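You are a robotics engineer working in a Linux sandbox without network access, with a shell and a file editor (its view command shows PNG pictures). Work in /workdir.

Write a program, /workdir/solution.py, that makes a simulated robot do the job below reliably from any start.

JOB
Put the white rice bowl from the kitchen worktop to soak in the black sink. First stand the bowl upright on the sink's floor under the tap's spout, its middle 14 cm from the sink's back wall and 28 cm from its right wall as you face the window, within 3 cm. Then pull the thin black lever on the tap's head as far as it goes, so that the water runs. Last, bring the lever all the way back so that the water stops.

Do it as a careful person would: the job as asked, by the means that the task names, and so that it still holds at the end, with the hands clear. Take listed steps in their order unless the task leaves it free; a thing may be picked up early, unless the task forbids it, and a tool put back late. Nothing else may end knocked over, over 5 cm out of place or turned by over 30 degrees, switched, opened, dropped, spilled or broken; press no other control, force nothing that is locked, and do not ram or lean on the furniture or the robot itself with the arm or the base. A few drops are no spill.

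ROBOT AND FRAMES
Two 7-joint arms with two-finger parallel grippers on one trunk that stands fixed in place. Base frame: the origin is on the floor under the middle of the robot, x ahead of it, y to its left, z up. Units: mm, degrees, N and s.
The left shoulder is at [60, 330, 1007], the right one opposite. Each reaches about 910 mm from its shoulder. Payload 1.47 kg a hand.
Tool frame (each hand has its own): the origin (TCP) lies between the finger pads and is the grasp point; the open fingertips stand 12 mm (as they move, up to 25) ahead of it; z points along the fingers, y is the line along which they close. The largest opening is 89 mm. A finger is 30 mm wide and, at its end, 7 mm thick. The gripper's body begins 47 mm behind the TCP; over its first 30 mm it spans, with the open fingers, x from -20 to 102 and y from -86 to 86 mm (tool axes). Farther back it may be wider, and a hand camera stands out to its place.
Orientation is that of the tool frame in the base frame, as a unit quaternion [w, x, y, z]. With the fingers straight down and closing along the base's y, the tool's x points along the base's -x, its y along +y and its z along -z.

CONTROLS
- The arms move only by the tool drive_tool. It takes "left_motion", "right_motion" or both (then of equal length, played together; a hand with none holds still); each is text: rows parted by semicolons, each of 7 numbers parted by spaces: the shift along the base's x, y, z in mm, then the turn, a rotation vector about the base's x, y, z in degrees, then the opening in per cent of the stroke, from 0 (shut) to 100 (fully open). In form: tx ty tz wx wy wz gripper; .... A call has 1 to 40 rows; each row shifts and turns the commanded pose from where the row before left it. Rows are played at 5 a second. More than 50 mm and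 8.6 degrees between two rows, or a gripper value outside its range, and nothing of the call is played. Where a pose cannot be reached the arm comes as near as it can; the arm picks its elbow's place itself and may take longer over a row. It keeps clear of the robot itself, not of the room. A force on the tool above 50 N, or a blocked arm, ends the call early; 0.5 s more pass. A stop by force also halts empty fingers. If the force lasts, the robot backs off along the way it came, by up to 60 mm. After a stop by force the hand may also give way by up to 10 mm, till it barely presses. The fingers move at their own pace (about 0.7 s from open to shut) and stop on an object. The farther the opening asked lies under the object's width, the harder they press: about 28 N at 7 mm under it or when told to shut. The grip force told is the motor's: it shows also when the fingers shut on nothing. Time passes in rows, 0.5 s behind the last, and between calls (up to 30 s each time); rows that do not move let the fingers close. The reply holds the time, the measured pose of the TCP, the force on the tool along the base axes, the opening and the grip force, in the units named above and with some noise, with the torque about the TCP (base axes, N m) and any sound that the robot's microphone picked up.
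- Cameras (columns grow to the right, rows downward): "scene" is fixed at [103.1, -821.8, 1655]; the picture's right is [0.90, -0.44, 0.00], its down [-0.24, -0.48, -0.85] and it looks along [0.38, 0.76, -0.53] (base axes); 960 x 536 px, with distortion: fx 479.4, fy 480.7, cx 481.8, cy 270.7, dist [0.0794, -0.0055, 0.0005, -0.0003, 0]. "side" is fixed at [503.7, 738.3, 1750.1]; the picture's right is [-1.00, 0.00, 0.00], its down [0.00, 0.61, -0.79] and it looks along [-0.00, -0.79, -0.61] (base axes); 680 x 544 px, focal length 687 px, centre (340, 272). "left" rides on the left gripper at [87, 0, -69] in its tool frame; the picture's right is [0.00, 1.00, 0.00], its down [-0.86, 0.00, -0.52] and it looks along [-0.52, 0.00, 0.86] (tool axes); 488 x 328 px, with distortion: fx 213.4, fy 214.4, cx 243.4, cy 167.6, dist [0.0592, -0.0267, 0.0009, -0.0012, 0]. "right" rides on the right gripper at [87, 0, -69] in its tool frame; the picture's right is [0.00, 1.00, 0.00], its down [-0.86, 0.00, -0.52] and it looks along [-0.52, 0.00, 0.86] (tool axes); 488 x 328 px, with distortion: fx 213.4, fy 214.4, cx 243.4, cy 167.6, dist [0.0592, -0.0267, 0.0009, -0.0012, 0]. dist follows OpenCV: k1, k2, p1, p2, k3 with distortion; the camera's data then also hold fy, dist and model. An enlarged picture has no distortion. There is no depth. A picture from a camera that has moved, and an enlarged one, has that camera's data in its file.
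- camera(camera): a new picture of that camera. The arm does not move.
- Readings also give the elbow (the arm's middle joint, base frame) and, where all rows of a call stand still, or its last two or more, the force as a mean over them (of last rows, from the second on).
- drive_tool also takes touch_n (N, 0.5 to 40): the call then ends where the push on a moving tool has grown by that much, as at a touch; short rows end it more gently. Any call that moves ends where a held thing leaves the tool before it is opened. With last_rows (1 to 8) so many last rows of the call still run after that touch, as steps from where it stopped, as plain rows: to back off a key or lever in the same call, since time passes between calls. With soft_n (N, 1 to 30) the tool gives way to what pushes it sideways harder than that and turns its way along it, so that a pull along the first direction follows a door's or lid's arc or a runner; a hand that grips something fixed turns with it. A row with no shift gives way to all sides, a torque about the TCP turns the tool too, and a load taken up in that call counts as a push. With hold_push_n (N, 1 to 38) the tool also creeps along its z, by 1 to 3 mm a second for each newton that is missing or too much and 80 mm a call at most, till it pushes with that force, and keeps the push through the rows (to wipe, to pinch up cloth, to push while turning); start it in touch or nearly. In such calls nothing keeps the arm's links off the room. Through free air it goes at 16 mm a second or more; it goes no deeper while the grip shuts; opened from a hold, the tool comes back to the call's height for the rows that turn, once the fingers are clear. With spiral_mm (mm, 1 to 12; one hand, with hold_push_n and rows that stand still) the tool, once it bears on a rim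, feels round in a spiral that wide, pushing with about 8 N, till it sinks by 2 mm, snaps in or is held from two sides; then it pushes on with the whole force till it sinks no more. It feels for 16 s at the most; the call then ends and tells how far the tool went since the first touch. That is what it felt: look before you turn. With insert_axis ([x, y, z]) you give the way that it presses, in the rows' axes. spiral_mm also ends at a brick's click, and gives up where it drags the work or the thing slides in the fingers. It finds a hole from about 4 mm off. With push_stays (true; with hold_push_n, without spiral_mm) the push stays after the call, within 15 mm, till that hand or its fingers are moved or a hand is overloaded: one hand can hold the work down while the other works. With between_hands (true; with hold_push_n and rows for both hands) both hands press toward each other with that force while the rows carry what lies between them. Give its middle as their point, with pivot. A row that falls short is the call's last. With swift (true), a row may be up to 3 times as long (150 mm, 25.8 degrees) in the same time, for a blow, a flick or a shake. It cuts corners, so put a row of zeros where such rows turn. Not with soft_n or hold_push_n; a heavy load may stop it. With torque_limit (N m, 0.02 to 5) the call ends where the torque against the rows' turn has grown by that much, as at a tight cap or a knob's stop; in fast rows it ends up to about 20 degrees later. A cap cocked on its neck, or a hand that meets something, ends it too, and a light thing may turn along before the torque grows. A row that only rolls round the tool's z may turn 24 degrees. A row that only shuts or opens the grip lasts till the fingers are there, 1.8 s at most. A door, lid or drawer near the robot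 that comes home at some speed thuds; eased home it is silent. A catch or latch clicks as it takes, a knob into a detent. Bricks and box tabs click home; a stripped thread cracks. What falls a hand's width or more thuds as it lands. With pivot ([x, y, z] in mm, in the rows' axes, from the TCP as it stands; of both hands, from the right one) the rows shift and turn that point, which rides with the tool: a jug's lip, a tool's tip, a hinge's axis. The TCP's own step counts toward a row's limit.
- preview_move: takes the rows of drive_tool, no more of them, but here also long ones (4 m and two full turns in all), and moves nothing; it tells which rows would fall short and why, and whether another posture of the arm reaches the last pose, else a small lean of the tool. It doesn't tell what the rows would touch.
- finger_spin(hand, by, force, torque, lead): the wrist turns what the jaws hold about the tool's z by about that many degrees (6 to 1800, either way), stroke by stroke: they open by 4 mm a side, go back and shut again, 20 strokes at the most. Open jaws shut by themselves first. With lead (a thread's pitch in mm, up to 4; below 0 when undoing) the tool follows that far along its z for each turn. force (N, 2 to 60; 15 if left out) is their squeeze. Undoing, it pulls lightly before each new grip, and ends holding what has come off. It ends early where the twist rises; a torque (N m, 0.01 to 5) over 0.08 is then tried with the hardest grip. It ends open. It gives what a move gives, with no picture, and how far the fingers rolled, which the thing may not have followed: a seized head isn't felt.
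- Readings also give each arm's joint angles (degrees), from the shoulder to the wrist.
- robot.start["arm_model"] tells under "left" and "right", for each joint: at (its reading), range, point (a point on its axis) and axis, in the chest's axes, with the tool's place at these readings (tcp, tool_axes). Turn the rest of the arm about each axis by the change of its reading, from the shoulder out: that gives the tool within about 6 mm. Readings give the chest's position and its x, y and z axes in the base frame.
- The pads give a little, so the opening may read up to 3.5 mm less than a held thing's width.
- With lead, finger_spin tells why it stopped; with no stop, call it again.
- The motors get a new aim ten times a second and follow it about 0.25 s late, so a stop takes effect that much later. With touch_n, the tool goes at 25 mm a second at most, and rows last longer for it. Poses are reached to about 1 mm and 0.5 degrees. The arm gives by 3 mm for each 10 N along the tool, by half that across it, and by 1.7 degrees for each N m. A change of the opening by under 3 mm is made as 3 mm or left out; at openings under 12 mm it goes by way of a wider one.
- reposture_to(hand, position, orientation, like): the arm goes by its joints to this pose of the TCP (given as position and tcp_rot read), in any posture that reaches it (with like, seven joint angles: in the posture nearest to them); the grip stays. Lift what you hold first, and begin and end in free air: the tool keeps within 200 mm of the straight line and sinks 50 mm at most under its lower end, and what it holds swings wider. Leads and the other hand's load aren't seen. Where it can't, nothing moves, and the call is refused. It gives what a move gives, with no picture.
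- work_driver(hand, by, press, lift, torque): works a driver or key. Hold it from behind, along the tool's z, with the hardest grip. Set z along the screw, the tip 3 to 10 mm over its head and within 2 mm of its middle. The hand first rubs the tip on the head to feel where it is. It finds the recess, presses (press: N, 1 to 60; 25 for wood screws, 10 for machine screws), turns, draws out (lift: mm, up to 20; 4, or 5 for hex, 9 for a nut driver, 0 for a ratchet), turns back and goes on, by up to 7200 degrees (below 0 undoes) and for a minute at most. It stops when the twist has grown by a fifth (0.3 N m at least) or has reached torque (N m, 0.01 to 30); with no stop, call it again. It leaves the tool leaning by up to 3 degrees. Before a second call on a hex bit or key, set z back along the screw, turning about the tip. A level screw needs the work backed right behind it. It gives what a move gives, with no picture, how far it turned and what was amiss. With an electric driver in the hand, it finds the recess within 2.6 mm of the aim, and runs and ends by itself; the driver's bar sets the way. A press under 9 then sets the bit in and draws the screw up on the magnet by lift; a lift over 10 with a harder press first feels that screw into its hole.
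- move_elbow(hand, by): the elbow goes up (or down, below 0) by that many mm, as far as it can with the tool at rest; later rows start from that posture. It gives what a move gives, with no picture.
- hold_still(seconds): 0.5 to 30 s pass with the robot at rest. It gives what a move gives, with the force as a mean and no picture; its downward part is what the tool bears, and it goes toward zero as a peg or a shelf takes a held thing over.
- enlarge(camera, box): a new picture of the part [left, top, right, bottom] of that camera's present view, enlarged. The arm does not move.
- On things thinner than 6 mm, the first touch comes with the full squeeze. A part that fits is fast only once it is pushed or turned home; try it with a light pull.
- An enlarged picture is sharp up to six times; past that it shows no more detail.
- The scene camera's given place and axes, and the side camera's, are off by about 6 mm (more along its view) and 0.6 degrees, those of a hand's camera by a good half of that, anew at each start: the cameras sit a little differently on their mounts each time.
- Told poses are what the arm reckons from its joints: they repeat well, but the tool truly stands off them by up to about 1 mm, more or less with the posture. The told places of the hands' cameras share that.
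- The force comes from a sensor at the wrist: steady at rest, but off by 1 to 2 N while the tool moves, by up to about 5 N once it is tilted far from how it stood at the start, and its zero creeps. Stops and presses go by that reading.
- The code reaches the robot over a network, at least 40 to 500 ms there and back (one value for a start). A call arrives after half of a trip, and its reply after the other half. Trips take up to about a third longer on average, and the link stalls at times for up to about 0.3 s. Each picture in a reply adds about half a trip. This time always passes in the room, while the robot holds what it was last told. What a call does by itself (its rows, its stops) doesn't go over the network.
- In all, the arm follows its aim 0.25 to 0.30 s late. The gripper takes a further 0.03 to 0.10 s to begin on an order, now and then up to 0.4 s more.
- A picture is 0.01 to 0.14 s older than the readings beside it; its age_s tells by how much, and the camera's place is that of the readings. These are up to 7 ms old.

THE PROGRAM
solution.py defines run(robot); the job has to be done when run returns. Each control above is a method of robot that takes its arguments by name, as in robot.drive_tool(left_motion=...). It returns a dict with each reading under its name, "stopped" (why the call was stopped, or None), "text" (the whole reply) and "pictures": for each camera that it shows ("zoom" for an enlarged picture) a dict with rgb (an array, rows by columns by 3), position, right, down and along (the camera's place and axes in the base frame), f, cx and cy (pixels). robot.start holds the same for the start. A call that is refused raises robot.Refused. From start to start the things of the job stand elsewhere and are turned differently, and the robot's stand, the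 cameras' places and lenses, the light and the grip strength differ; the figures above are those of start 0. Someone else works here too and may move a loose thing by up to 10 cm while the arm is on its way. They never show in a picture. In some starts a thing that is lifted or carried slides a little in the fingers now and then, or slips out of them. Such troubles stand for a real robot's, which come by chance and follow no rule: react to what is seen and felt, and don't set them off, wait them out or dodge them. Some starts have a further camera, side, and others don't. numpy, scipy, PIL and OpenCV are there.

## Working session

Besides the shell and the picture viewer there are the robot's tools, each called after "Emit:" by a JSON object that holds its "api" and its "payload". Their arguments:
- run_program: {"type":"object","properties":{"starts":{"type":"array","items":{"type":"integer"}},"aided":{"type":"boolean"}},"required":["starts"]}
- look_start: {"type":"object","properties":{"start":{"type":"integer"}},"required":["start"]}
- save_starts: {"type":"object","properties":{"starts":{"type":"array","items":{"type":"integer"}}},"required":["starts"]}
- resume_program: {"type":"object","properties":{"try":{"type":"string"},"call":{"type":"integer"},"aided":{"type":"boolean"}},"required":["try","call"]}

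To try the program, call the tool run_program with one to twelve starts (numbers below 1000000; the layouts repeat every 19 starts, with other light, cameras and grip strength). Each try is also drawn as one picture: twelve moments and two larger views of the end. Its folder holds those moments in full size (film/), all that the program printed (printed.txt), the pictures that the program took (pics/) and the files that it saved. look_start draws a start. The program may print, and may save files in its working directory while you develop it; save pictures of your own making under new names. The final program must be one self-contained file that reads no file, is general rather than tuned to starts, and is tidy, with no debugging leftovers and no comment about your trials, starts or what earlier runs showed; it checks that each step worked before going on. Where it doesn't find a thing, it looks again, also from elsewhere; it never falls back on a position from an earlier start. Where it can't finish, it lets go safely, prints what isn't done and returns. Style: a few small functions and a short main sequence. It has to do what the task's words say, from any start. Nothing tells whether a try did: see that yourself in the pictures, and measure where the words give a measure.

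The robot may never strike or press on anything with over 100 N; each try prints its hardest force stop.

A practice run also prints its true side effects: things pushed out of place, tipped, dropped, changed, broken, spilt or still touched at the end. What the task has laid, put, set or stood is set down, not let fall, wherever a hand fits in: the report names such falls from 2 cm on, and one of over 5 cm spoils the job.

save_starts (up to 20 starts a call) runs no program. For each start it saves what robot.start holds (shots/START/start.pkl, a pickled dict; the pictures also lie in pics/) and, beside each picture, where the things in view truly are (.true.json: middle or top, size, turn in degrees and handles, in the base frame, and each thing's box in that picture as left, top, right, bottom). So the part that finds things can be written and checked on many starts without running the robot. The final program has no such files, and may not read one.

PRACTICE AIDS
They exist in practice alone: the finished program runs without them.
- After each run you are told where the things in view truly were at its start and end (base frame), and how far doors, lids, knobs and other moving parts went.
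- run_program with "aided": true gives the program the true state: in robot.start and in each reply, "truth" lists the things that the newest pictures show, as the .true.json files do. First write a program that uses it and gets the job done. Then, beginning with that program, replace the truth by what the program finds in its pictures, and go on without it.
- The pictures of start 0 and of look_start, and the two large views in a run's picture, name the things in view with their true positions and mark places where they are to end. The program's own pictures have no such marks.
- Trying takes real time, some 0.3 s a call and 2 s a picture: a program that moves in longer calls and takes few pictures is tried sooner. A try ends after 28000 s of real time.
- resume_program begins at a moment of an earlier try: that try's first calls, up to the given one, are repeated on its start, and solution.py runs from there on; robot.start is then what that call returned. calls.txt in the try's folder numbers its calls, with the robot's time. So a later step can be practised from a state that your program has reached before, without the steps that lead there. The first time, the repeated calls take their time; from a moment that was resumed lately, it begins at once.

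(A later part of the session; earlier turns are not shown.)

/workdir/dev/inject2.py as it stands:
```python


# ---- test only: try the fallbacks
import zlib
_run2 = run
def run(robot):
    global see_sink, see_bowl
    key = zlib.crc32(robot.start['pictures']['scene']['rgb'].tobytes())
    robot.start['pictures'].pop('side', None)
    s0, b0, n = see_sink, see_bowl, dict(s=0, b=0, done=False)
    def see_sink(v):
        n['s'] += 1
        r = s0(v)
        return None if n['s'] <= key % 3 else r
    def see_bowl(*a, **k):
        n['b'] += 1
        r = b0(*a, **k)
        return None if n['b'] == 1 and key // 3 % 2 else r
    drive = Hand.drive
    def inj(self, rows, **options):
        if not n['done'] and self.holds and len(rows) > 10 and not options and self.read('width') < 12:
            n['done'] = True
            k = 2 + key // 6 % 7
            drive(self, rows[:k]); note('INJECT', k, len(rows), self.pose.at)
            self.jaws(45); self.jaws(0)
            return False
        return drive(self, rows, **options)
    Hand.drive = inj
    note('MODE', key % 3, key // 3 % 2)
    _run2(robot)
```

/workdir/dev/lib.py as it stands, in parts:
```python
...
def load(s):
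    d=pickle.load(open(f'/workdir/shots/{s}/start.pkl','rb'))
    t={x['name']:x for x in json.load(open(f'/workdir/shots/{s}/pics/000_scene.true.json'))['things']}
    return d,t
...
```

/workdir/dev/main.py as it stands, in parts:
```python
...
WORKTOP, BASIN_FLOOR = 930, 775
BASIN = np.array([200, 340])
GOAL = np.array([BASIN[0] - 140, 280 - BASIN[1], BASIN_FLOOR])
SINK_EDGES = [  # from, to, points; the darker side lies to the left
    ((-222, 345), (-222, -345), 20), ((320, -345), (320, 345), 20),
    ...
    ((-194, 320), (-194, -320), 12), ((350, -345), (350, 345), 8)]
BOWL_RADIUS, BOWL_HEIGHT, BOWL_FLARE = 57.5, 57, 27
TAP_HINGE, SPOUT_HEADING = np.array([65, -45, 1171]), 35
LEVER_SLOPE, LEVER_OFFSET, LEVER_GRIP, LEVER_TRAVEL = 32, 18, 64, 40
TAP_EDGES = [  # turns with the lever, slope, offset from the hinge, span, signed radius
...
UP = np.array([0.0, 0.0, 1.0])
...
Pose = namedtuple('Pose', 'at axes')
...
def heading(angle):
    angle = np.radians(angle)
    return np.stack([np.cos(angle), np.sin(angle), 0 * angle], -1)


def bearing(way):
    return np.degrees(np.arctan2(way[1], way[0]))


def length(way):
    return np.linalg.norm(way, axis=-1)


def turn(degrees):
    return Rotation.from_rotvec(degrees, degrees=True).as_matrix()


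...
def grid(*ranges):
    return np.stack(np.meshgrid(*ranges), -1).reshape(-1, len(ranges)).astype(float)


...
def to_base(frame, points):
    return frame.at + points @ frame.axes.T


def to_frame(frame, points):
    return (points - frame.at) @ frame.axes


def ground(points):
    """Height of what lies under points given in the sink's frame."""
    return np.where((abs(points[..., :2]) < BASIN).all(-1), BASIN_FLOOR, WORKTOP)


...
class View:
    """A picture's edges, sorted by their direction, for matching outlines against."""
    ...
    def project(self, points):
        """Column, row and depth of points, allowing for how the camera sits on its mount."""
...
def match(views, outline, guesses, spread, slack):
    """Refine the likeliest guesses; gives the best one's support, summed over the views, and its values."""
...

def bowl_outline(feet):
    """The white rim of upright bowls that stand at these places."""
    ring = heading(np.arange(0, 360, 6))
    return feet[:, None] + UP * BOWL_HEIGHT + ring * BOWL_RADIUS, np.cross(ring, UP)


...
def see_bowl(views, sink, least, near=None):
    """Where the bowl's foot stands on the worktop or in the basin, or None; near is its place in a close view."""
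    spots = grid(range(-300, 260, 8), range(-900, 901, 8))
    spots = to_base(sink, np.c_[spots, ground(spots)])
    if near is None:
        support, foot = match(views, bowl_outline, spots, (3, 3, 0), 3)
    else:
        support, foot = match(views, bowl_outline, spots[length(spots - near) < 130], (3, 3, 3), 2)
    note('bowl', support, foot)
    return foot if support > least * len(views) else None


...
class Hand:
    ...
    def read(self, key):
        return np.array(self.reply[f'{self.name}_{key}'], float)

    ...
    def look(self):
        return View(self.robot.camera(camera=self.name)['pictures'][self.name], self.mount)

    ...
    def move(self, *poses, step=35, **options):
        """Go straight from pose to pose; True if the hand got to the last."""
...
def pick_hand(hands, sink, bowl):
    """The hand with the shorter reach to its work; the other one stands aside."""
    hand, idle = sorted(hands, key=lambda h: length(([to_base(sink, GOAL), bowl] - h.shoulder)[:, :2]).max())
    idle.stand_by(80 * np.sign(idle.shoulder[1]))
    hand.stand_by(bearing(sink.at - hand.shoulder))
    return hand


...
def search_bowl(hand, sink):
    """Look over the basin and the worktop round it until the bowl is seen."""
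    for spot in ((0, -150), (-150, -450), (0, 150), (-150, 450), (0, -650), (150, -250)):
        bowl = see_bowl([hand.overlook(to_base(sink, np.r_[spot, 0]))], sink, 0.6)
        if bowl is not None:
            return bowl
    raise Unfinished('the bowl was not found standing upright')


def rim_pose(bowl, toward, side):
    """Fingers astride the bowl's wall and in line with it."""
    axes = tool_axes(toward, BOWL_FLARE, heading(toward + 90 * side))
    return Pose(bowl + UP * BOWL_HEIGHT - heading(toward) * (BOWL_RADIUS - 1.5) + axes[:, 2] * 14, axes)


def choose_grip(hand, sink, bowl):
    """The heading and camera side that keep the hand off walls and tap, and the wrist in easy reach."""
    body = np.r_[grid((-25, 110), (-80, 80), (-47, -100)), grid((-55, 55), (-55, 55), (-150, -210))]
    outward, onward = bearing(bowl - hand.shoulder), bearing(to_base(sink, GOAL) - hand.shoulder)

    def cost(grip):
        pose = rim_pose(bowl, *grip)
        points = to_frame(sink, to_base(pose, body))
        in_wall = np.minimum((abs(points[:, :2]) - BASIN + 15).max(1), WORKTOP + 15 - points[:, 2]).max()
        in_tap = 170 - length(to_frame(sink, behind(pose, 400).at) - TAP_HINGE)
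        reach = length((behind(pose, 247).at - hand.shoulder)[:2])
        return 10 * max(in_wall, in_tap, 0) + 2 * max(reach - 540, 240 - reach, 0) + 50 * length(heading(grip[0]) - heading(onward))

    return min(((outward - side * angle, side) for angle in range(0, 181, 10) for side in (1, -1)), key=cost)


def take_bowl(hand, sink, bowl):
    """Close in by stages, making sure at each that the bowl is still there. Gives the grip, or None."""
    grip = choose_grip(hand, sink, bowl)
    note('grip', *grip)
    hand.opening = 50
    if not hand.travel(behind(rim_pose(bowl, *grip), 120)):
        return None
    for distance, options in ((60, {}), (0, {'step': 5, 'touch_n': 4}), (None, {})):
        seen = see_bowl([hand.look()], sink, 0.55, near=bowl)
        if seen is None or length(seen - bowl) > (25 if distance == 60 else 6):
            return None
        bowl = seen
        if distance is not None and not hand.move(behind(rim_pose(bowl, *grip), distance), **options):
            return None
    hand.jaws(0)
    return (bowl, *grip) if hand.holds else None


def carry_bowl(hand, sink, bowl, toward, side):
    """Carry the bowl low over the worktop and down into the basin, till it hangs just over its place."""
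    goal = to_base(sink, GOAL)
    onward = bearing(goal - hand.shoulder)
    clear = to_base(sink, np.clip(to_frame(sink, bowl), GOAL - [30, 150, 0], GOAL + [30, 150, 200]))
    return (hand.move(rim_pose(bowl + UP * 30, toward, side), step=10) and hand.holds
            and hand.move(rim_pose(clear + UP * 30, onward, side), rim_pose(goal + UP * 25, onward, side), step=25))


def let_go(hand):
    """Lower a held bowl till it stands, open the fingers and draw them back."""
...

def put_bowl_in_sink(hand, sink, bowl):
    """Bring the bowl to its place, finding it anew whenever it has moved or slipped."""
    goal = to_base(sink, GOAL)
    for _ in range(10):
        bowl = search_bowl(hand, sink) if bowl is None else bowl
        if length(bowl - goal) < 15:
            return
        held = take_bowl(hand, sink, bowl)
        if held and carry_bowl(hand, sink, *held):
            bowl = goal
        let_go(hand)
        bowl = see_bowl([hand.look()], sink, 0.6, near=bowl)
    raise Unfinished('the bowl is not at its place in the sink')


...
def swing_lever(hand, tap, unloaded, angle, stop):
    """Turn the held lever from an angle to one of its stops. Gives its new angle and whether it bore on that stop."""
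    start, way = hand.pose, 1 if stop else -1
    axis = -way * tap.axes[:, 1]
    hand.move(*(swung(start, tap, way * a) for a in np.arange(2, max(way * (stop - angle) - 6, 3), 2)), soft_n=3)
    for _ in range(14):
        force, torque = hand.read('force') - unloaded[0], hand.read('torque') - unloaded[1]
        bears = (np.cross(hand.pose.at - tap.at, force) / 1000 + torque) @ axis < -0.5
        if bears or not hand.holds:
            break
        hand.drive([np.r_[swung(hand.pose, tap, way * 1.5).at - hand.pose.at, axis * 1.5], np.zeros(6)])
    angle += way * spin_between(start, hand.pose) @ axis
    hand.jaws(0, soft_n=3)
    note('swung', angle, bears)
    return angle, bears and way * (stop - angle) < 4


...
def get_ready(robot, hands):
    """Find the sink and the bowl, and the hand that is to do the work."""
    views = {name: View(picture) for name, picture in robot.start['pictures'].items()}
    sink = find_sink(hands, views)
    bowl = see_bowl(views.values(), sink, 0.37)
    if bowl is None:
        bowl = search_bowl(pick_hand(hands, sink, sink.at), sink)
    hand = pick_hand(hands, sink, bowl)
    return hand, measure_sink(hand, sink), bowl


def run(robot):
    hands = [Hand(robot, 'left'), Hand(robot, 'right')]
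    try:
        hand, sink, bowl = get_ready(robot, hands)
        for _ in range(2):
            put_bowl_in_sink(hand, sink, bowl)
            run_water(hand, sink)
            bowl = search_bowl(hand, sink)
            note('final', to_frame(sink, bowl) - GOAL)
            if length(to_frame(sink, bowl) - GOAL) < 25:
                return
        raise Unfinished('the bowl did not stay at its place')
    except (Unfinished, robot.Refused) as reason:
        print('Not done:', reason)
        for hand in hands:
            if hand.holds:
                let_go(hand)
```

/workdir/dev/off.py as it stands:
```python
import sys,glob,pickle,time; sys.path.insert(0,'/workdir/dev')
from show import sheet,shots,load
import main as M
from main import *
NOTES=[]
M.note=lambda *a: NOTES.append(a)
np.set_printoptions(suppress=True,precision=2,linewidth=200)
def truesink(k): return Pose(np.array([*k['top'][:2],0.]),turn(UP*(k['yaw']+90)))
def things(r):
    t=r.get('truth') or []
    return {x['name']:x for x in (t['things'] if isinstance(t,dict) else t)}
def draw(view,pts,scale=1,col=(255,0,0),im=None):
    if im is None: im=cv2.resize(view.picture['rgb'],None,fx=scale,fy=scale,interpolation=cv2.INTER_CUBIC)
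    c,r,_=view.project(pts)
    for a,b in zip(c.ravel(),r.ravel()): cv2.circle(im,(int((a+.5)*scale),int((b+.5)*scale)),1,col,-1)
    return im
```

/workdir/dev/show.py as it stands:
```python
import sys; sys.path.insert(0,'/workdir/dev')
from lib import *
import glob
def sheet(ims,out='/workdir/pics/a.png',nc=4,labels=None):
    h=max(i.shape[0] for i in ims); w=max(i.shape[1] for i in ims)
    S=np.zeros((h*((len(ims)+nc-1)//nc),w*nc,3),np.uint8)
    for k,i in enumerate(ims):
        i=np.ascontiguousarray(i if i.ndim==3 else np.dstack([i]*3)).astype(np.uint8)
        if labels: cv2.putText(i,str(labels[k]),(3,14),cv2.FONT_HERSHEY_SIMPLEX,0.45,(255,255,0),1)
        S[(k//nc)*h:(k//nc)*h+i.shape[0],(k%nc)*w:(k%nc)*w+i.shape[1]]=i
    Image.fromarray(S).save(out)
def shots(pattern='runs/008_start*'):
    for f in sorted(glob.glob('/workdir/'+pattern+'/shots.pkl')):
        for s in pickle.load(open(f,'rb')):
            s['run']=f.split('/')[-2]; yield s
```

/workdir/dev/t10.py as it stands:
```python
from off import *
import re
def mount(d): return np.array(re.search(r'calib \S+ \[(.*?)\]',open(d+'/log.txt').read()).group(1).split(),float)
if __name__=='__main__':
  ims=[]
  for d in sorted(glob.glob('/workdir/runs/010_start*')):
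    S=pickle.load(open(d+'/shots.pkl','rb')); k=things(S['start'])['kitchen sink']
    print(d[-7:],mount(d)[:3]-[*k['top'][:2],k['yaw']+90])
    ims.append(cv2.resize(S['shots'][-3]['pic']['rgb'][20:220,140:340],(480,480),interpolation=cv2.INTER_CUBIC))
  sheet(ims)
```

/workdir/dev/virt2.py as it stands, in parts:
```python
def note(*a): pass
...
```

View /workdir/pics/a.png

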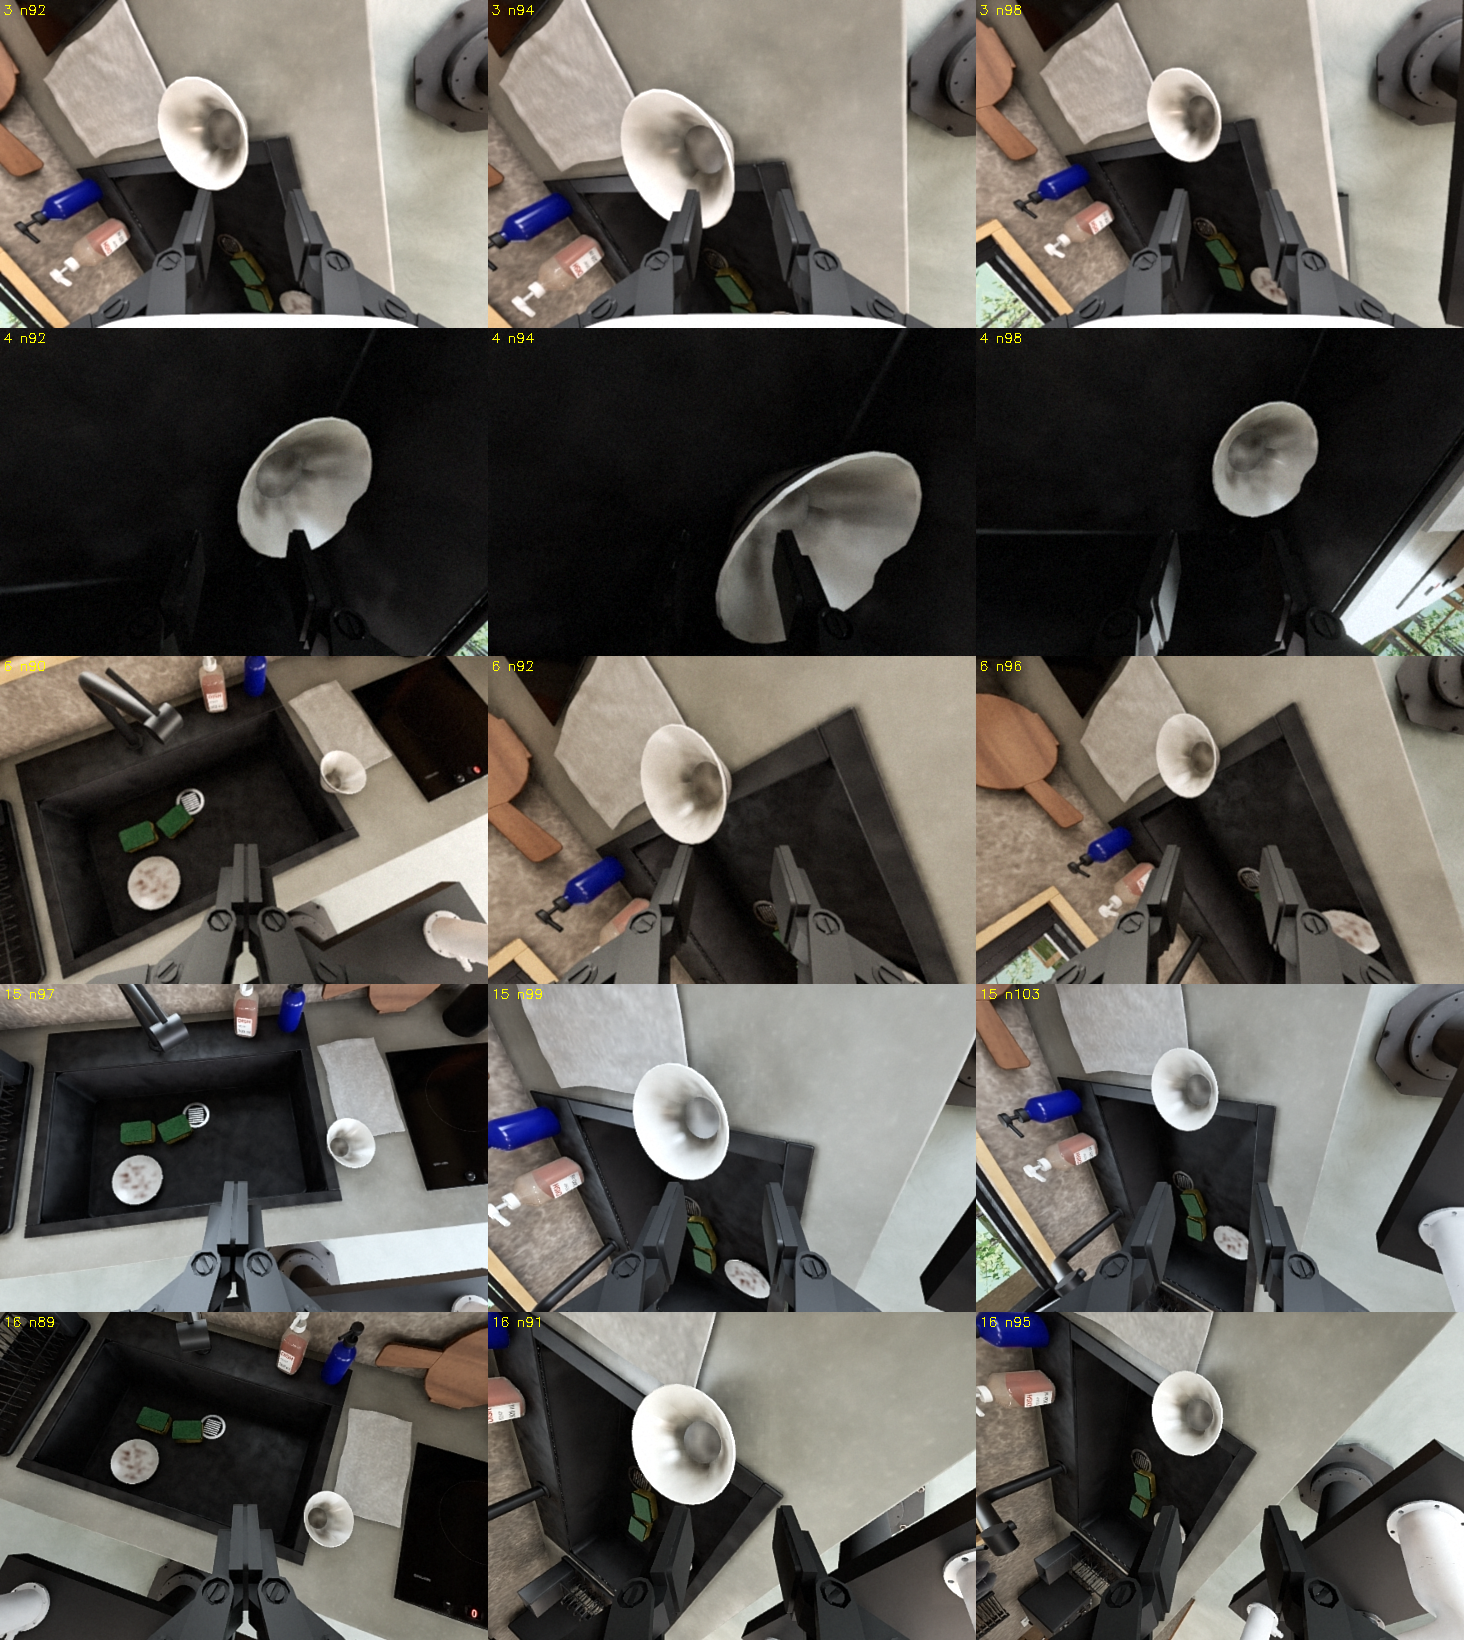

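```bash
cd /workdir/dev; python3 - <<'E'
import re
s=open('main.py').read()
def rep(a,b):
    global s
    assert s.count(a)==1,(a,s.count(a))
    s=s.replace(a,b)
rep('''GOAL = np.array([BASIN[0] - 140, 280 - BASIN[1], BASIN_FLOOR])
''','''BOWL_RADIUS, BOWL_HEIGHT, BOWL_FLARE = 57.5, 57, 27
GOAL = np.array([BASIN[0] - 140, 280 - BASIN[1], BASIN_FLOOR + BOWL_HEIGHT])  # the middle of the bowl's rim
''')
rep('''BOWL_RADIUS, BOWL_HEIGHT, BOWL_FLARE = 57.5, 57, 27
TAP_HINGE''','''TAP_HINGE''')
rep('''def bowl_outline(feet):
    """The white rim of upright bowls that stand at these places."""
    ring = heading(np.arange(0, 360, 6))
    return feet[:, None] + UP * BOWL_HEIGHT + ring * BOWL_RADIUS, np.cross(ring, UP)
''','''def bowl_outline(bowls):
    """The white rim's edge for rows of its middle and its tilt, a rotation vector."""
    ring, tilt = heading(np.arange(0, 360, 6)), turn(-bowls[:, 3:])
    return bowls[:, None, :3] + ring @ tilt * BOWL_RADIUS, np.cross(ring, UP) @ tilt
''')
rep('''    """Where the bowl's foot stands on the worktop or in the basin, or None; near is its place in a close view."""
    spots = grid(range(-300, 260, 8), range(-900, 901, 8))
    spots = to_base(sink, np.c_[spots, ground(spots)])
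    if near is None:
        support, foot = match(views, bowl_outline, spots, (3, 3, 0), 3)
    else:
        support, foot = match(views, bowl_outline, spots[length(spots - near) < 130], (3, 3, 3), 2)
    note('bowl', support, foot)
    return foot if support > least * len(views) else None
''','''    """The pose of the bowl's rim on the worktop or in the basin, or None; near is its place in a close view."""
    spots = grid(range(-300, 260, 8), range(-900, 901, 8))
    spots = to_base(sink, np.c_[spots, ground(spots) + BOWL_HEIGHT])
    guesses = np.c_[spots, 0 * spots]
    if near is None:
        support, rim = match(views, bowl_outline, guesses, (3, 3, 0, 4, 4, 0), 3)
    else:
        support, rim = match(views, bowl_outline, guesses[length(spots - near) < 130], (3, 3, 4, 4, 4, 0), 2)
    note('bowl', support, rim)
    return Pose(rim[:3], turn(rim[3:])) if support > least * len(views) else None
''')
open('main.py','w').write(s)
E
cat > t20.py <<'E'
from off import *
from t10 import mount
import importlib.util
sp=importlib.util.spec_from_file_location('old','/workdir/dev/main_v3.py'); O=importlib.util.module_from_spec(sp); sp.loader.exec_module(O); O.note=M.note
def work(d):
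    S=pickle.load(open(d+'/shots.pkl','rb')); k=things(S['start'])['kitchen sink']; sink=truesink(k)
    m=mount(d)[3:]; out=[]; seen={}
    for x in S['shots']:
        b=x['truth'].get('rice bowl')
        if not b or x['pose'][0] is None: continue
        c=np.array(b['centre']); dist=length(np.array(x['pose'][0])-c)
        if dist>230: continue
        key=(tuple(b['centre']),int(dist/30))
        if key in seen: continue
        seen[key]=1
        v=View(x['pic'],m); t=time.time()
        see_bowl([v],sink,0,near=c+UP*28); sup,r=NOTES[-1][1:]; t=time.time()-t
        O.see_bowl([v],sink,0,near=c-UP*28); so,ro=NOTES[-1][1:]
        mid=r[:3]-turn(r[3:])[:,2]*28.5
        out.append((d[-11:],x['n'],dist,b['tilt'],sup,length(r[3:]),mid-c,so,ro+UP*28.5-c,t))
    return out
if __name__=='__main__':
    from multiprocessing import Pool
    R=sum(Pool(2).map(work,sorted(sum((glob.glob(f'/workdir/runs/{r}_start*') for r in sys.argv[1:]),[]))),[])
    pickle.dump(R,open('/tmp/t20.pkl','wb'))
    for r in R:
        if r[3]>1 or r[5]>2.5 or length(r[6])>4: print(r[0],r[1],'d%3.0f tilt %d | sup %.2f tilt %.1f'%r[2:6],r[6],'| old %.2f'%r[7],r[8])
    L=[r for r in R if r[3]<=1]
    for lo,hi in((0,70),(70,130),(130,240)):
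        l=[r for r in L if lo<=r[2]<hi]
        if l: print(lo,hi,len(l),'sup',np.percentile([r[4] for r in l],[0,50]),'tilt',np.percentile([r[5] for r in l],[50,90,100]),'err',np.percentile([length(r[6]) for r in l],[50,90,100]),'old',np.percentile([length(r[8]) for r in l],[50,90,100]),'t',np.mean([r[9] for r in l]))
E
OMP_NUM_THREADS=1 python3 t20.py 017 012
```

```text
012_start10 27 d 54 tilt 0 | sup 0.89 tilt 0.5 [-0.09 -4.27 -1.94] | old 0.88 [-0.53 -3.73 -1.8 ]
012_start10 35 d162 tilt 0 | sup 1.00 tilt 0.2 [ 0.29 -4.21 -1.6 ] | old 0.99 [ 0.17 -4.2  -1.54]
012_start15 6 d161 tilt 0 | sup 0.98 tilt 0.7 [-0.23  2.66 -3.14] | old 0.97 [-1.16  1.93 -2.28]
012_start15 8 d103 tilt 0 | sup 0.91 tilt 1.1 [ 0.24  2.61 -3.53] | old 0.88 [-1.2   1.47 -2.41]
012_start15 10 d 53 tilt 0 | sup 0.85 tilt 1.9 [-0.02  2.9  -3.75] | old 0.77 [-0.53  2.34 -2.91]
/012_start4 6 d157 tilt 0 | sup 0.99 tilt 1.0 [ 1.84  2.05 -3.45] | old 0.98 [ 0.57  2.2  -2.58]
/012_start4 8 d103 tilt 0 | sup 0.90 tilt 1.1 [ 1.61  2.42 -4.93] | old 0.87 [-0.01  2.46 -3.89]
/012_start4 10 d 54 tilt 0 | sup 0.87 tilt 1.5 [ 0.37  3.3  -4.14] | old 0.80 [ 0.42  3.13 -3.52]
/012_start4 25 d102 tilt 0 | sup 0.93 tilt 0.4 [-3.1  -1.8  -3.11] | old 0.92 [-2.85 -1.44 -2.89]
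/012_start4 27 d 50 tilt 0 | sup 0.90 tilt 0.5 [-3.09 -2.28 -2.39] | old 0.89 [-2.82 -1.73 -2.13]
/012_start9 12 d103 tilt 0 | sup 0.93 tilt 0.5 [ 1.21  2.96 -3.37] | old 0.92 [ 0.48  2.63 -2.8 ]
/012_start9 14 d 51 tilt 0 | sup 0.85 tilt 1.6 [ 0.75  3.32 -3.07] | old 0.81 [ 0.14  2.94 -2.35]
/012_start9 28 d163 tilt 0 | sup 0.98 tilt 0.7 [-0.49  3.01 -2.69] | old 0.97 [-1.11  2.37 -2.05]
/012_start9 30 d102 tilt 0 | sup 0.91 tilt 0.8 [ 0.07  3.47 -2.31] | old 0.90 [-0.94  2.44 -1.37]
/017_start1 18 d103 tilt 0 | sup 0.84 tilt 1.2 [-0.99  1.28 -3.76] | old 0.81 [-1.8  -0.08 -2.55]
017_start10 10 d159 tilt 0 | sup 0.99 tilt 0.4 [-3.04 -1.72 -2.91] | old 0.99 [-3.36 -2.15 -2.57]
017_start10 12 d105 tilt 0 | sup 0.89 tilt 1.0 [-2.75 -1.09 -3.23] | old 0.87 [-3.21 -2.07 -2.33]
017_start10 14 d 56 tilt 0 | sup 0.86 tilt 1.6 [-3.03 -1.23 -3.4 ] | old 0.79 [-3.25 -2.42 -2.62]
017_start10 30 d 55 tilt 0 | sup 0.87 tilt 1.7 [-1.88 -1.3  -3.42] | old 0.78 [-2.19 -2.2  -2.54]
017_start15 15 d136 tilt 0 | sup 0.98 tilt 1.4 [-8.34 13.73 -2.95] | old 0.93 [-9.71 13.29 -1.91]
017_start15 21 d159 tilt 0 | sup 0.98 tilt 0.6 [ 0.89  3.33 -2.23] | old 0.98 [ 0.12  2.95 -1.46]
017_start15 23 d104 tilt 0 | sup 0.91 tilt 0.7 [ 0.46  3.38 -2.5 ] | old 0.89 [-0.32  2.85 -2.11]
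017_start15 25 d 52 tilt 0 | sup 0.85 tilt 1.7 [ 0.44  3.57 -3.27] | old 0.78 [ 0.35  3.12 -2.47]
017_start15 35 d174 tilt 9 | sup 0.99 tilt 10.0 [ 0.43  3.06 -1.22] | old 0.61 [ 7.07  8.54 -4.46]
017_start15 39 d 98 tilt 9 | sup 0.89 tilt 10.0 [ 0.67  3.39 -1.8 ] | old 0.48 [  1.53  -0.93 -10.45]
017_start15 43 d213 tilt 9 | sup 0.98 tilt 10.4 [ 0.55  3.25 -0.94] | old 0.57 [ 8.74  8.3  -6.36]
017_start15 79 d209 tilt 9 | sup 0.98 tilt 9.8 [ 0.84  2.98 -1.52] | old 0.57 [ 8.12  6.62 -6.05]
017_start16 31 d178 tilt 13 | sup 0.99 tilt 13.1 [ 0.36  0.67 -1.45] | old 0.57 [ 4.66  7.06 -3.83]
/017_start3 11 d102 tilt 0 | sup 0.87 tilt 1.4 [ 3.39  0.68 -2.97] | old 0.84 [ 1.79  0.87 -1.92]
/017_start3 13 d 52 tilt 0 | sup 0.83 tilt 1.2 [ 1.91  1.58 -3.18] | old 0.80 [ 1.5   1.36 -2.38]
/017_start3 23 d174 tilt 7 | sup 0.99 tilt 6.6 [ 1.95  1.13 -0.64] | old 0.65 [ 3.21 -1.86 -4.03]
/017_start3 27 d103 tilt 7 | sup 0.89 tilt 7.1 [ 1.6   1.77 -2.57] | old 0.56 [ 3.12 -1.83 -8.29]
/017_start3 31 d218 tilt 7 | sup 0.99 tilt 7.3 [0.33 0.92 1.07] | old 0.65 [ 2.96 -0.07 -0.4 ]
/017_start3 45 d 47 tilt 7 | sup 0.78 tilt 7.2 [ 2.71  1.61 -3.64] | old 0.48 [  5.6   -1.87 -10.75]
/017_start3 65 d210 tilt 7 | sup 0.98 tilt 6.9 [0.3  0.86 0.55] | old 0.64 [-0.21 -1.2   1.34]
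/017_start4 6 d161 tilt 0 | sup 0.99 tilt 0.8 [-0.57  2.7  -3.94] | old 0.97 [-1.62  2.66 -3.21]
/017_start4 8 d104 tilt 0 | sup 0.89 tilt 0.9 [-0.05  3.33 -4.44] | old 0.86 [-1.64  3.24 -3.38]
/017_start4 10 d 54 tilt 0 | sup 0.87 tilt 1.6 [-1.07  3.23 -4.37] | old 0.79 [-1.79  3.17 -3.56]
/017_start4 24 d160 tilt 7 | sup 0.93 tilt 6.6 [-0.8  -2.55 -1.65] | old 0.67 [-0.18  4.31  2.18]
/017_start4 26 d109 tilt 7 | sup 0.87 tilt 6.6 [-1.02 -2.41 -1.81] | old 0.56 [-1.79  9.83  6.13]
/017_start4 30 d224 tilt 7 | sup 0.92 tilt 7.4 [-0.46 -2.23 -2.36] | old 0.69 [-0.41  6.31  3.61]
/017_start4 68 d 53 tilt 7 | sup 0.82 tilt 6.9 [-1.17 -3.69 -1.92] | old 0.47 [-0.98 -0.32 -4.84]
/017_start6 22 d 52 tilt 0 | sup 0.75 tilt 1.8 [ 1.33 -1.45 -3.69] | old 0.71 [-5.26  1.42 -0.76]
/017_start6 32 d177 tilt 12 | sup 0.99 tilt 12.4 [-0.97  0.32 -1.26] | old 0.51 [  9.22  -8.96 -23.08]
/017_start8 6 d162 tilt 0 | sup 0.99 tilt 0.5 [-1.59  3.26 -3.66] | old 0.98 [-2.    2.52 -2.94]
/017_start8 8 d101 tilt 0 | sup 0.90 tilt 0.9 [-1.48  4.1  -4.33] | old 0.87 [-2.02  3.17 -3.74]
/017_start8 10 d 53 tilt 0 | sup 0.85 tilt 1.7 [-1.88  3.99 -4.6 ] | old 0.78 [-2.07  3.21 -3.87]
/017_start8 20 d178 tilt 0 | sup 0.99 tilt 1.0 [-1.14  3.58 -4.17] | old 0.97 [-1.94  2.61 -3.04]
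/017_start8 24 d102 tilt 0 | sup 0.91 tilt 0.9 [-1.64  3.44 -3.79] | old 0.88 [-2.05  2.6  -3.06]
/017_start8 26 d 52 tilt 0 | sup 0.85 tilt 1.6 [-1.67  3.48 -4.25] | old 0.79 [-1.72  2.88 -3.49]
/017_start8 34 d159 tilt 0 | sup 0.99 tilt 0.4 [-1.86  3.09 -3.46] | old 0.99 [-2.41  2.75 -2.99]
0 70 31 sup [0.69 0.85] tilt [1.58 1.93 2.02] err [3.78 5.3  6.37] old [3.26 4.84 5.5 ] t 0.3207727862942603
70 130 32 sup [0.84 0.9 ] tilt [0.88 1.14 1.39] err [3.67 5.31 6.14] old [3.   4.51 5.3 ] t 0.30833636224269867
130 240 54 sup [0.94 0.99] tilt [0.56 0.95 2.19] err [ 3.07  4.54 16.33] old [ 2.49  4.42 16.57] t 0.3072291745079888
```

```bash
cd /workdir/dev; python3 - <<'E'
s=open('main.py').read()
def rep(a,b):
    global s
    assert s.count(a)==1,(a,s.count(a))
    s=s.replace(a,b)
rep('''    return Pose(bowl + UP * BOWL_HEIGHT - heading(toward) * (BOWL_RADIUS - 1.5) + axes[:, 2] * 14, axes)
''','''    return Pose(to_base(bowl, axes[:, 2] * 14 - heading(toward) * (BOWL_RADIUS - 1.5)), bowl.axes @ axes)
''')
rep("outward, onward = bearing(bowl - hand.shoulder)","outward, onward = bearing(bowl.at - hand.shoulder)")
rep('''        seen = see_bowl([hand.look()], sink, 0.55, near=bowl)
        if seen is None or length(seen - bowl) > (25 if distance == 60 else 6):
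''','''        seen = see_bowl([hand.look()], sink, 0.55, near=bowl.at)
        if seen is None or length(seen.at - bowl.at) > (25 if distance == 60 else 6):
''')
rep('''    clear = to_base(sink, np.clip(to_frame(sink, bowl), GOAL - [30, 150, 0], GOAL + [30, 150, 200]))
    return (hand.move(rim_pose(bowl + UP * 30, toward, side), step=10) and hand.holds
            and hand.move(rim_pose(clear + UP * 30, onward, side), rim_pose(goal + UP * 25, onward, side), step=25))
''','''    clear = to_base(sink, np.clip(to_frame(sink, bowl.at), GOAL - [30, 150, 0], GOAL + [30, 150, 200]))
    lifted, over, low = (rim_pose(Pose(at + UP * height, np.eye(3)), way, side)
                         for at, height, way in ((bowl.at, 30, toward), (clear, 30, onward), (goal, 25, onward)))
    return hand.move(lifted, step=10) and hand.holds and hand.move(over, low, step=25)
''')
rep('''def put_bowl_in_sink(hand, sink, bowl):
    """Bring the bowl to its place, finding it anew whenever it has moved or slipped."""
    goal = to_base(sink, GOAL)
    for _ in range(10):
        bowl = search_bowl(hand, sink) if bowl is None else bowl
        if length(bowl - goal) < 15:
            return
        held = take_bowl(hand, sink, bowl)
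        if held and carry_bowl(hand, sink, *held):
            bowl = goal
        let_go(hand)
        bowl = see_bowl([hand.look()], sink, 0.6, near=bowl)
''','''def in_place(sink, bowl, slack):
    return length(to_frame(sink, bowl.at) - GOAL) < slack and bowl.axes[2, 2] > 0.98


def put_bowl_in_sink(hand, sink, bowl):
    """Bring the bowl to its place, finding it anew whenever it has moved or slipped."""
    for _ in range(10):
        if in_place(sink, bowl, 15):
            return
        held = take_bowl(hand, sink, bowl)
        expected = to_base(sink, GOAL) if held and carry_bowl(hand, sink, *held) else bowl.at
        let_go(hand)
        bowl = see_bowl([hand.look()], sink, 0.6, near=expected) or search_bowl(hand, sink)
''')
rep('''    bowl = see_bowl(views.values(), sink, 0.37)
    if bowl is None:
        bowl = search_bowl(pick_hand(hands, sink, sink.at), sink)
    hand = pick_hand(hands, sink, bowl)
''','''    bowl = see_bowl(views.values(), sink, 0.37) or search_bowl(pick_hand(hands, sink, sink.at), sink)
    hand = pick_hand(hands, sink, bowl.at)
''')
rep('''            note('final', to_frame(sink, bowl) - GOAL)
            if length(to_frame(sink, bowl) - GOAL) < 25:
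''','''            note('final', to_frame(sink, bowl.at) - GOAL, np.degrees(np.arccos(bowl.axes[2, 2])))
            if in_place(sink, bowl, 25):
''')
rep("note('swung', angle, bears)","note('swung', angle, float(bears))")
rep("'the bowl was not found standing upright'","'the bowl was not found with its mouth up'")
open('main.py','w').write(s)
E
cat > t21.py <<'E'
from off import *
from t10 import mount
import importlib.util
sp=importlib.util.spec_from_file_location('old','/workdir/dev/main_v3.py'); O=importlib.util.module_from_spec(sp); sp.loader.exec_module(O); O.note=M.note
def blank(pic,c):
    v=View.__new__(View); v.picture=pic; v.mount=np.zeros(6)
    u,w,d=v.project(np.array([c])); p=dict(pic); im=pic['rgb'].copy()
    if d[0]>25:
        cv2.circle(im,(int(u[0]),int(w[0])),int(85*pic['f']/d[0]*1.3),(90,90,90),-1) if 0 else None
        r=int(75*pic['f']/d[0]*1.3); cv2.rectangle(im,(int(u[0])-r,int(w[0])-r),(int(u[0])+r,int(w[0])+r),(90,90,90),-1)
    p['rgb']=im; return p
def work(d):
    S=pickle.load(open(d+'/shots.pkl','rb')); T=things(S['start']); sink=truesink(T['kitchen sink'])
    m=mount(d)[3:]; out=[]; seen={}
    c=np.array(T['rice bowl']['centre'])
    for names in (('scene','left','right'),):
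        vs=[View(S['start']['pictures'][n]) for n in names]
        t=time.time(); see_bowl(vs,sink,0); t=time.time()-t; sup,r=NOTES[-1][1:]
        vs=[View(blank(S['start']['pictures'][n],c)) for n in names]
        see_bowl(vs,sink,0); f=NOTES[-1][1]
        out.append(('start',d[-11:],0,0,sup/3,length(r[3:]),r[:3]-UP*28.5-c,f/3,t))
    for x in S['shots']:
        b=x['truth'].get('rice bowl')
        if not b or x['pose'][0] is None or x['pose'][0][2]<1300: continue
        c=np.array(b['centre'])
        if tuple(c) in seen: continue
        seen[tuple(c)]=1
        v=View(x['pic'],m); t=time.time()
        see_bowl([v],sink,0); sup,r=NOTES[-1][1:]; t=time.time()-t
        see_bowl([View(blank(x['pic'],c),m)],sink,0); f=NOTES[-1][1]
        mid=r[:3]-turn(r[3:])[:,2]*28.5
        out.append(('over',d[-11:],x['n'],b['tilt'],sup,length(r[3:]),mid-c,f,t))
    return out
if __name__=='__main__':
    from multiprocessing import Pool
    R=sum(Pool(2).map(work,sorted(sum((glob.glob(f'/workdir/runs/{r}_start*') for r in sys.argv[1:]),[]))),[])
    for r in sorted(R,key=lambda r:r[0]): print(*r[:4],'sup %.2f tilt %.1f'%r[4:6],r[6].round(),'false %.2f t %.1f'%r[7:])
E
OMP_NUM_THREADS=1 python3 t21.py 017 012
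```

```text
over /012_start0 4 0 sup 0.54 tilt 27.9 [  92.  662. -152.] false 0.54 t 0.6
over /012_start0 74 0 sup 0.93 tilt 5.3 [ 1.  1. -0.] false 0.58 t 0.5
over 012_start10 4 0 sup 0.77 tilt 1.0 [-5.  1. -0.] false 0.46 t 0.7
over 012_start10 21 0 sup 0.97 tilt 3.2 [-0. -1. -0.] false 0.51 t 0.4
over 012_start10 66 0 sup 0.90 tilt 2.7 [ 0. -2. -0.] false 0.48 t 0.5
over 012_start15 4 0 sup 0.99 tilt 0.4 [-1.  5. -0.] false 0.54 t 0.6
over 012_start15 22 0 sup 0.99 tilt 3.9 [ 1.  0. -0.] false 0.52 t 0.6
over 012_start15 66 0 sup 0.89 tilt 1.9 [ 0. -0. -0.] false 0.51 t 0.6
over /012_start2 4 0 sup 0.98 tilt 1.8 [ 1.  1. -0.] false 0.52 t 0.6
over /012_start2 22 0 sup 0.92 tilt 5.9 [ 2. -0. -0.] false 0.52 t 0.5
over /012_start2 66 0 sup 0.94 tilt 6.4 [ 1. -1. -0.] false 0.50 t 0.5
over /012_start4 4 0 sup 0.77 tilt 0.9 [ 1.  3. -0.] false 0.52 t 0.6
over /012_start4 21 0 sup 0.97 tilt 5.1 [-1.  1. -0.] false 0.54 t 0.6
over /012_start4 65 0 sup 0.86 tilt 4.7 [-1. -1. -0.] false 0.50 t 0.4
over /012_start5 4 0 sup 0.65 tilt 1.3 [ 0.  2. -0.] false 0.52 t 0.6
over /012_start5 65 0 sup 0.93 tilt 1.8 [-1.  1. -0.] false 0.51 t 0.6
over /012_start7 4 0 sup 0.53 tilt 28.9 [ 120.  701. -152.] false 0.53 t 0.6
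over /012_start7 22 0 sup 0.97 tilt 1.3 [-1. -1. -0.] false 0.56 t 0.6
over /012_start7 67 0 sup 0.90 tilt 2.3 [-1.  1. -0.] false 0.59 t 0.5
over /012_start9 4 0 sup 0.63 tilt 2.0 [ 0.  2. -0.] false 0.54 t 0.6
over /012_start9 26 0 sup 0.99 tilt 2.4 [-1.  0. -0.] false 0.50 t 0.6
over /012_start9 71 0 sup 0.93 tilt 3.7 [-1. -1. -0.] false 0.49 t 0.4
over /017_start0 4 0 sup 0.98 tilt 1.1 [ 1.  4. -0.] false 0.53 t 0.6
over /017_start0 26 0 sup 0.91 tilt 8.3 [ 3. -5. -6.] false 0.55 t 0.4
over /017_start1 3 0 sup 0.57 tilt 43.7 [ 137.  700. -148.] false 0.57 t 0.6
over 017_start10 4 0 sup 0.98 tilt 0.9 [-3.  0. -0.] false 0.54 t 0.6
over 017_start15 3 0 sup 0.99 tilt 0.9 [ 1.  3. -0.] false 0.52 t 0.4
over 017_start15 45 9 sup 0.98 tilt 6.8 [ 1.  1. -4.] false 0.51 t 0.4
over 017_start16 3 0 sup 0.47 tilt 52.0 [ 124.  652. -145.] false 0.47 t 0.5
over 017_start16 33 13 sup 0.96 tilt 10.7 [ 0. -2. -5.] false 0.58 t 0.6
over /017_start3 3 0 sup 0.48 tilt 16.6 [320. 977.   1.] false 0.48 t 0.5
over /017_start4 4 0 sup 0.71 tilt 1.6 [ 1.  3. -0.] false 0.54 t 0.4
over /017_start4 22 7 sup 0.92 tilt 15.4 [ 4. -3. -2.] false 0.53 t 0.4
over /017_start6 4 0 sup 0.74 tilt 1.6 [-0.  2. -0.] false 0.53 t 0.6
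over /017_start6 34 12 sup 0.96 tilt 10.0 [-0. -1. -5.] false 0.52 t 0.5
over /017_start8 4 0 sup 0.56 tilt 43.9 [  77.  688. -148.] false 0.56 t 0.3
over /017_start9 3 0 sup 0.70 tilt 1.9 [-3.  1. -0.] false 0.54 t 0.5
start /012_start0 0 0 sup 0.53 tilt 5.1 [-0. -4. -1.] false 0.33 t 1.2
start 012_start10 0 0 sup 0.57 tilt 1.6 [-18.   1.  -1.] false 0.26 t 1.1
start 012_start15 0 0 sup 0.62 tilt 2.5 [-1. -3. -1.] false 0.20 t 1.5
start /012_start2 0 0 sup 0.70 tilt 2.2 [-3.  0. -1.] false 0.27 t 1.4
start /012_start4 0 0 sup 0.61 tilt 9.3 [-6.  2. -0.] false 0.28 t 1.2
start /012_start5 0 0 sup 0.47 tilt 1.6 [ 9.  7. -0.] false 0.31 t 1.6
start /012_start7 0 0 sup 0.42 tilt 0.4 [-8.  2. -0.] false 0.25 t 1.0
start /012_start9 0 0 sup 0.28 tilt 3.1 [14. 19. -0.] false 0.22 t 1.6
start /017_start0 0 0 sup 0.53 tilt 5.1 [-0. -4. -1.] false 0.33 t 1.1
start /017_start1 0 0 sup 0.38 tilt 1.5 [ 0.  2. -0.] false 0.25 t 1.0
start 017_start10 0 0 sup 0.57 tilt 1.6 [-18.   1.  -1.] false 0.26 t 1.5
start 017_start15 0 0 sup 0.62 tilt 2.5 [-1. -3. -1.] false 0.20 t 1.6
start 017_start16 0 0 sup 0.57 tilt 2.9 [-2. -3. -0.] false 0.38 t 1.4
start /017_start3 0 0 sup 0.57 tilt 11.0 [ 5. -1. -0.] false 0.26 t 1.5
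start /017_start4 0 0 sup 0.61 tilt 9.3 [-6.  2. -0.] false 0.28 t 1.0
start /017_start6 0 0 sup 0.57 tilt 5.4 [-5. -1. -0.] false 0.23 t 1.6
start /017_start8 0 0 sup 0.52 tilt 3.4 [-1. -7. -1.] false 0.29 t 1.0
start /017_start9 0 0 sup 0.28 tilt 3.1 [14. 19. -0.] false 0.22 t 1.0
```

```bash
cd /workdir/dev; sed -i 's/guesses, (3, 3, 0, 4, 4, 0), 3)/guesses, (3, 3, 0, 0, 0, 0), 3)/' main.py; OMP_NUM_THREADS=1 python3 t21.py 017 | awk '{print}' ; cat > t22.py <<'E'
from t21 import *
def work(d):
    S=pickle.load(open(d+'/shots.pkl','rb')); k=things(S['start'])['kitchen sink']; sink=truesink(k)
    m=mount(d)[3:]; out=[]; seen={}
    for x in S['shots']:
        b=x['truth'].get('rice bowl')
        if not b or x['pose'][0] is None: continue
        c=np.array(b['centre']); dist=length(np.array(x['pose'][0])-c)
        if dist>230: continue
        key=(tuple(b['centre']),int(dist/30))
        if key in seen: continue
        seen[key]=1
        see_bowl([View(blank(x['pic'],c),m)],sink,0,near=c+UP*28); out.append(NOTES[-1][1])
    return out
from multiprocessing import Pool
R=sum(Pool(2).map(work,sorted(glob.glob('/workdir/runs/017_start*'))),[])
print(len(R),np.percentile(R,[50,90,100]))
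E
OMP_NUM_THREADS=1 python3 t22.py; cat main.py harness.py inject2.py > ../solution.py
```

```text
over /017_start0 4 0 sup 0.95 tilt 0.0 [ 1.  4. -0.] false 0.35 t 0.4
over /017_start0 26 0 sup 0.80 tilt 0.0 [ 0. -3. -6.] false 0.37 t 0.4
over /017_start1 3 0 sup 0.39 tilt 0.0 [100. 968.  -0.] false 0.39 t 0.6
over 017_start10 4 0 sup 0.95 tilt 0.0 [-3.  0. -0.] false 0.33 t 0.4
over 017_start15 3 0 sup 0.98 tilt 0.0 [ 0.  4. -0.] false 0.35 t 0.4
over 017_start15 45 9 sup 0.72 tilt 0.0 [ 0. -4. -4.] false 0.37 t 0.6
over 017_start16 3 0 sup 0.33 tilt 0.0 [ 132.  648. -156.] false 0.33 t 0.4
over 017_start16 33 13 sup 0.66 tilt 0.0 [-0. -4. -6.] false 0.36 t 0.4
over /017_start3 3 0 sup 0.39 tilt 0.0 [ 123.  658. -156.] false 0.39 t 0.6
over /017_start4 4 0 sup 0.69 tilt 0.0 [ 1.  5. -0.] false 0.37 t 0.6
over /017_start4 22 7 sup 0.80 tilt 0.0 [ 0.  4. -4.] false 0.36 t 0.4
over /017_start6 4 0 sup 0.70 tilt 0.0 [-0.  2. -0.] false 0.37 t 0.5
over /017_start6 34 12 sup 0.65 tilt 0.0 [-0.  0. -6.] false 0.36 t 0.6
over /017_start8 4 0 sup 0.39 tilt 0.0 [  77.  672. -156.] false 0.39 t 0.6
over /017_start9 3 0 sup 0.65 tilt 0.0 [-3.  1. -0.] false 0.39 t 0.5
start /017_start0 0 0 sup 0.51 tilt 0.0 [ 3. -4. -0.] false 0.27 t 1.1
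start /017_start1 0 0 sup 0.37 tilt 0.0 [-0.  2. -0.] false 0.23 t 1.3
start 017_start10 0 0 sup 0.56 tilt 0.0 [-21.  -1.  -0.] false 0.21 t 1.3
start 017_start15 0 0 sup 0.59 tilt 0.0 [-1. -4. -0.] false 0.17 t 1.6
start 017_start16 0 0 sup 0.54 tilt 0.0 [-2. -3. -0.] false 0.28 t 1.4
start /017_start3 0 0 sup 0.52 tilt 0.0 [ 2.  3. -0.] false 0.24 t 1.5
start /017_start4 0 0 sup 0.52 tilt 0.0 [-3. -2. -0.] false 0.21 t 1.1
start /017_start6 0 0 sup 0.55 tilt 0.0 [-4.  4. -0.] false 0.21 t 1.6
start /017_start8 0 0 sup 0.46 tilt 0.0 [-1. -5. -0.] false 0.24 t 1.4
start /017_start9 0 0 sup 0.27 tilt 0.0 [15. 18. -0.] false 0.17 t 1.3
73 [0.29 0.54 0.89]
```

```bash
cd /workdir/dev; cat > t23.py <<'E'
from t21 import *
def work(d):
    S=pickle.load(open(d+'/shots.pkl','rb')); k=things(S['start'])['kitchen sink']; sink=truesink(k)
    m=mount(d)[3:]; out=[]; seen={}
    for x in S['shots']:
        b=x['truth'].get('rice bowl')
        if not b or x['pose'][0] is None: continue
        c=np.array(b['centre']); dist=length(np.array(x['pose'][0])-c)
        if dist>230: continue
        key=(tuple(b['centre']),int(dist/30))
        if key in seen: continue
        seen[key]=1
        v=View(blank(x['pic'],c),m)
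        see_bowl([v],sink,0,near=c+UP*28); sup,r=NOTES[-1][1:]
        if sup>0.42: out.append((d[-8:],x['n'],dist,sup,r[:3]-c-UP*28,r[3:],draw(v,bowl_outline(r[None])[0])))
    return out
from multiprocessing import Pool
R=sum(Pool(2).map(work,sorted(glob.glob('/workdir/runs/017_start*'))),[])
for r in R: print(*r[:-1])
sheet([r[-1] for r in R][:12],labels=[f'{r[0]} {r[3]:.2f}' for r in R])
E
OMP_NUM_THREADS=1 python3 t23.py
```

```text
_start15 23 103.74516856220338 0.4544998811905444 [123.84 -11.22  14.12] [3.7  2.37 0.  ]
_start16 11 88.6961667717383 0.4982500454892273 [119.29   8.51  37.85] [-38.75   0.62   0.  ]
_start16 15 201.8432312464305 0.5099124888049124 [118.39  50.04  46.19] [-47.6    6.83   0.  ]
_start16 17 160.33081425602498 0.7073447408764307 [120.91  36.11  34.22] [-30.88  -2.51   0.  ]
7_start3 13 52.09078613344207 0.5420334492795541 [ 15.59 -48.11  27.54] [30.15  3.25  0.  ]
7_start3 27 103.0090287304952 0.5662283081804314 [-38.9   64.54  30.5 ] [-42.   -10.39   0.  ]
7_start4 68 52.97603231651085 0.8273751049203039 [15.46 33.45 -5.19] [ 10.27 -16.66   0.  ]
7_start6 20 102.77266173452944 0.5363276592775655 [  6.56 -47.59  34.49] [35.91  8.04  0.  ]
7_start6 32 177.4976337870451 0.4271439993929544 [126.42 -49.83  19.  ] [-2.07 25.57  0.  ]
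7_start8 6 162.33634836351354 0.8877687850474858 [132.32  51.2   18.65] [-37.64   0.83   0.  ]
7_start8 26 51.639713399669404 0.5493161439737857 [69.32 56.51 15.18] [ 8.92 29.22  0.  ]
7_start9 20 51.99028755450382 0.5356638132230724 [ 37.84 -35.67  20.78] [26.33 15.25  0.  ]
7_start9 34 104.13015893582416 0.6120818234504313 [102.92 -30.19  10.62] [19.43 15.15  0.  ]
7_start9 36 52.84344803284514 0.5501052962961918 [ 41.61 -48.9   15.14] [20.9  19.06  0.  ]
```

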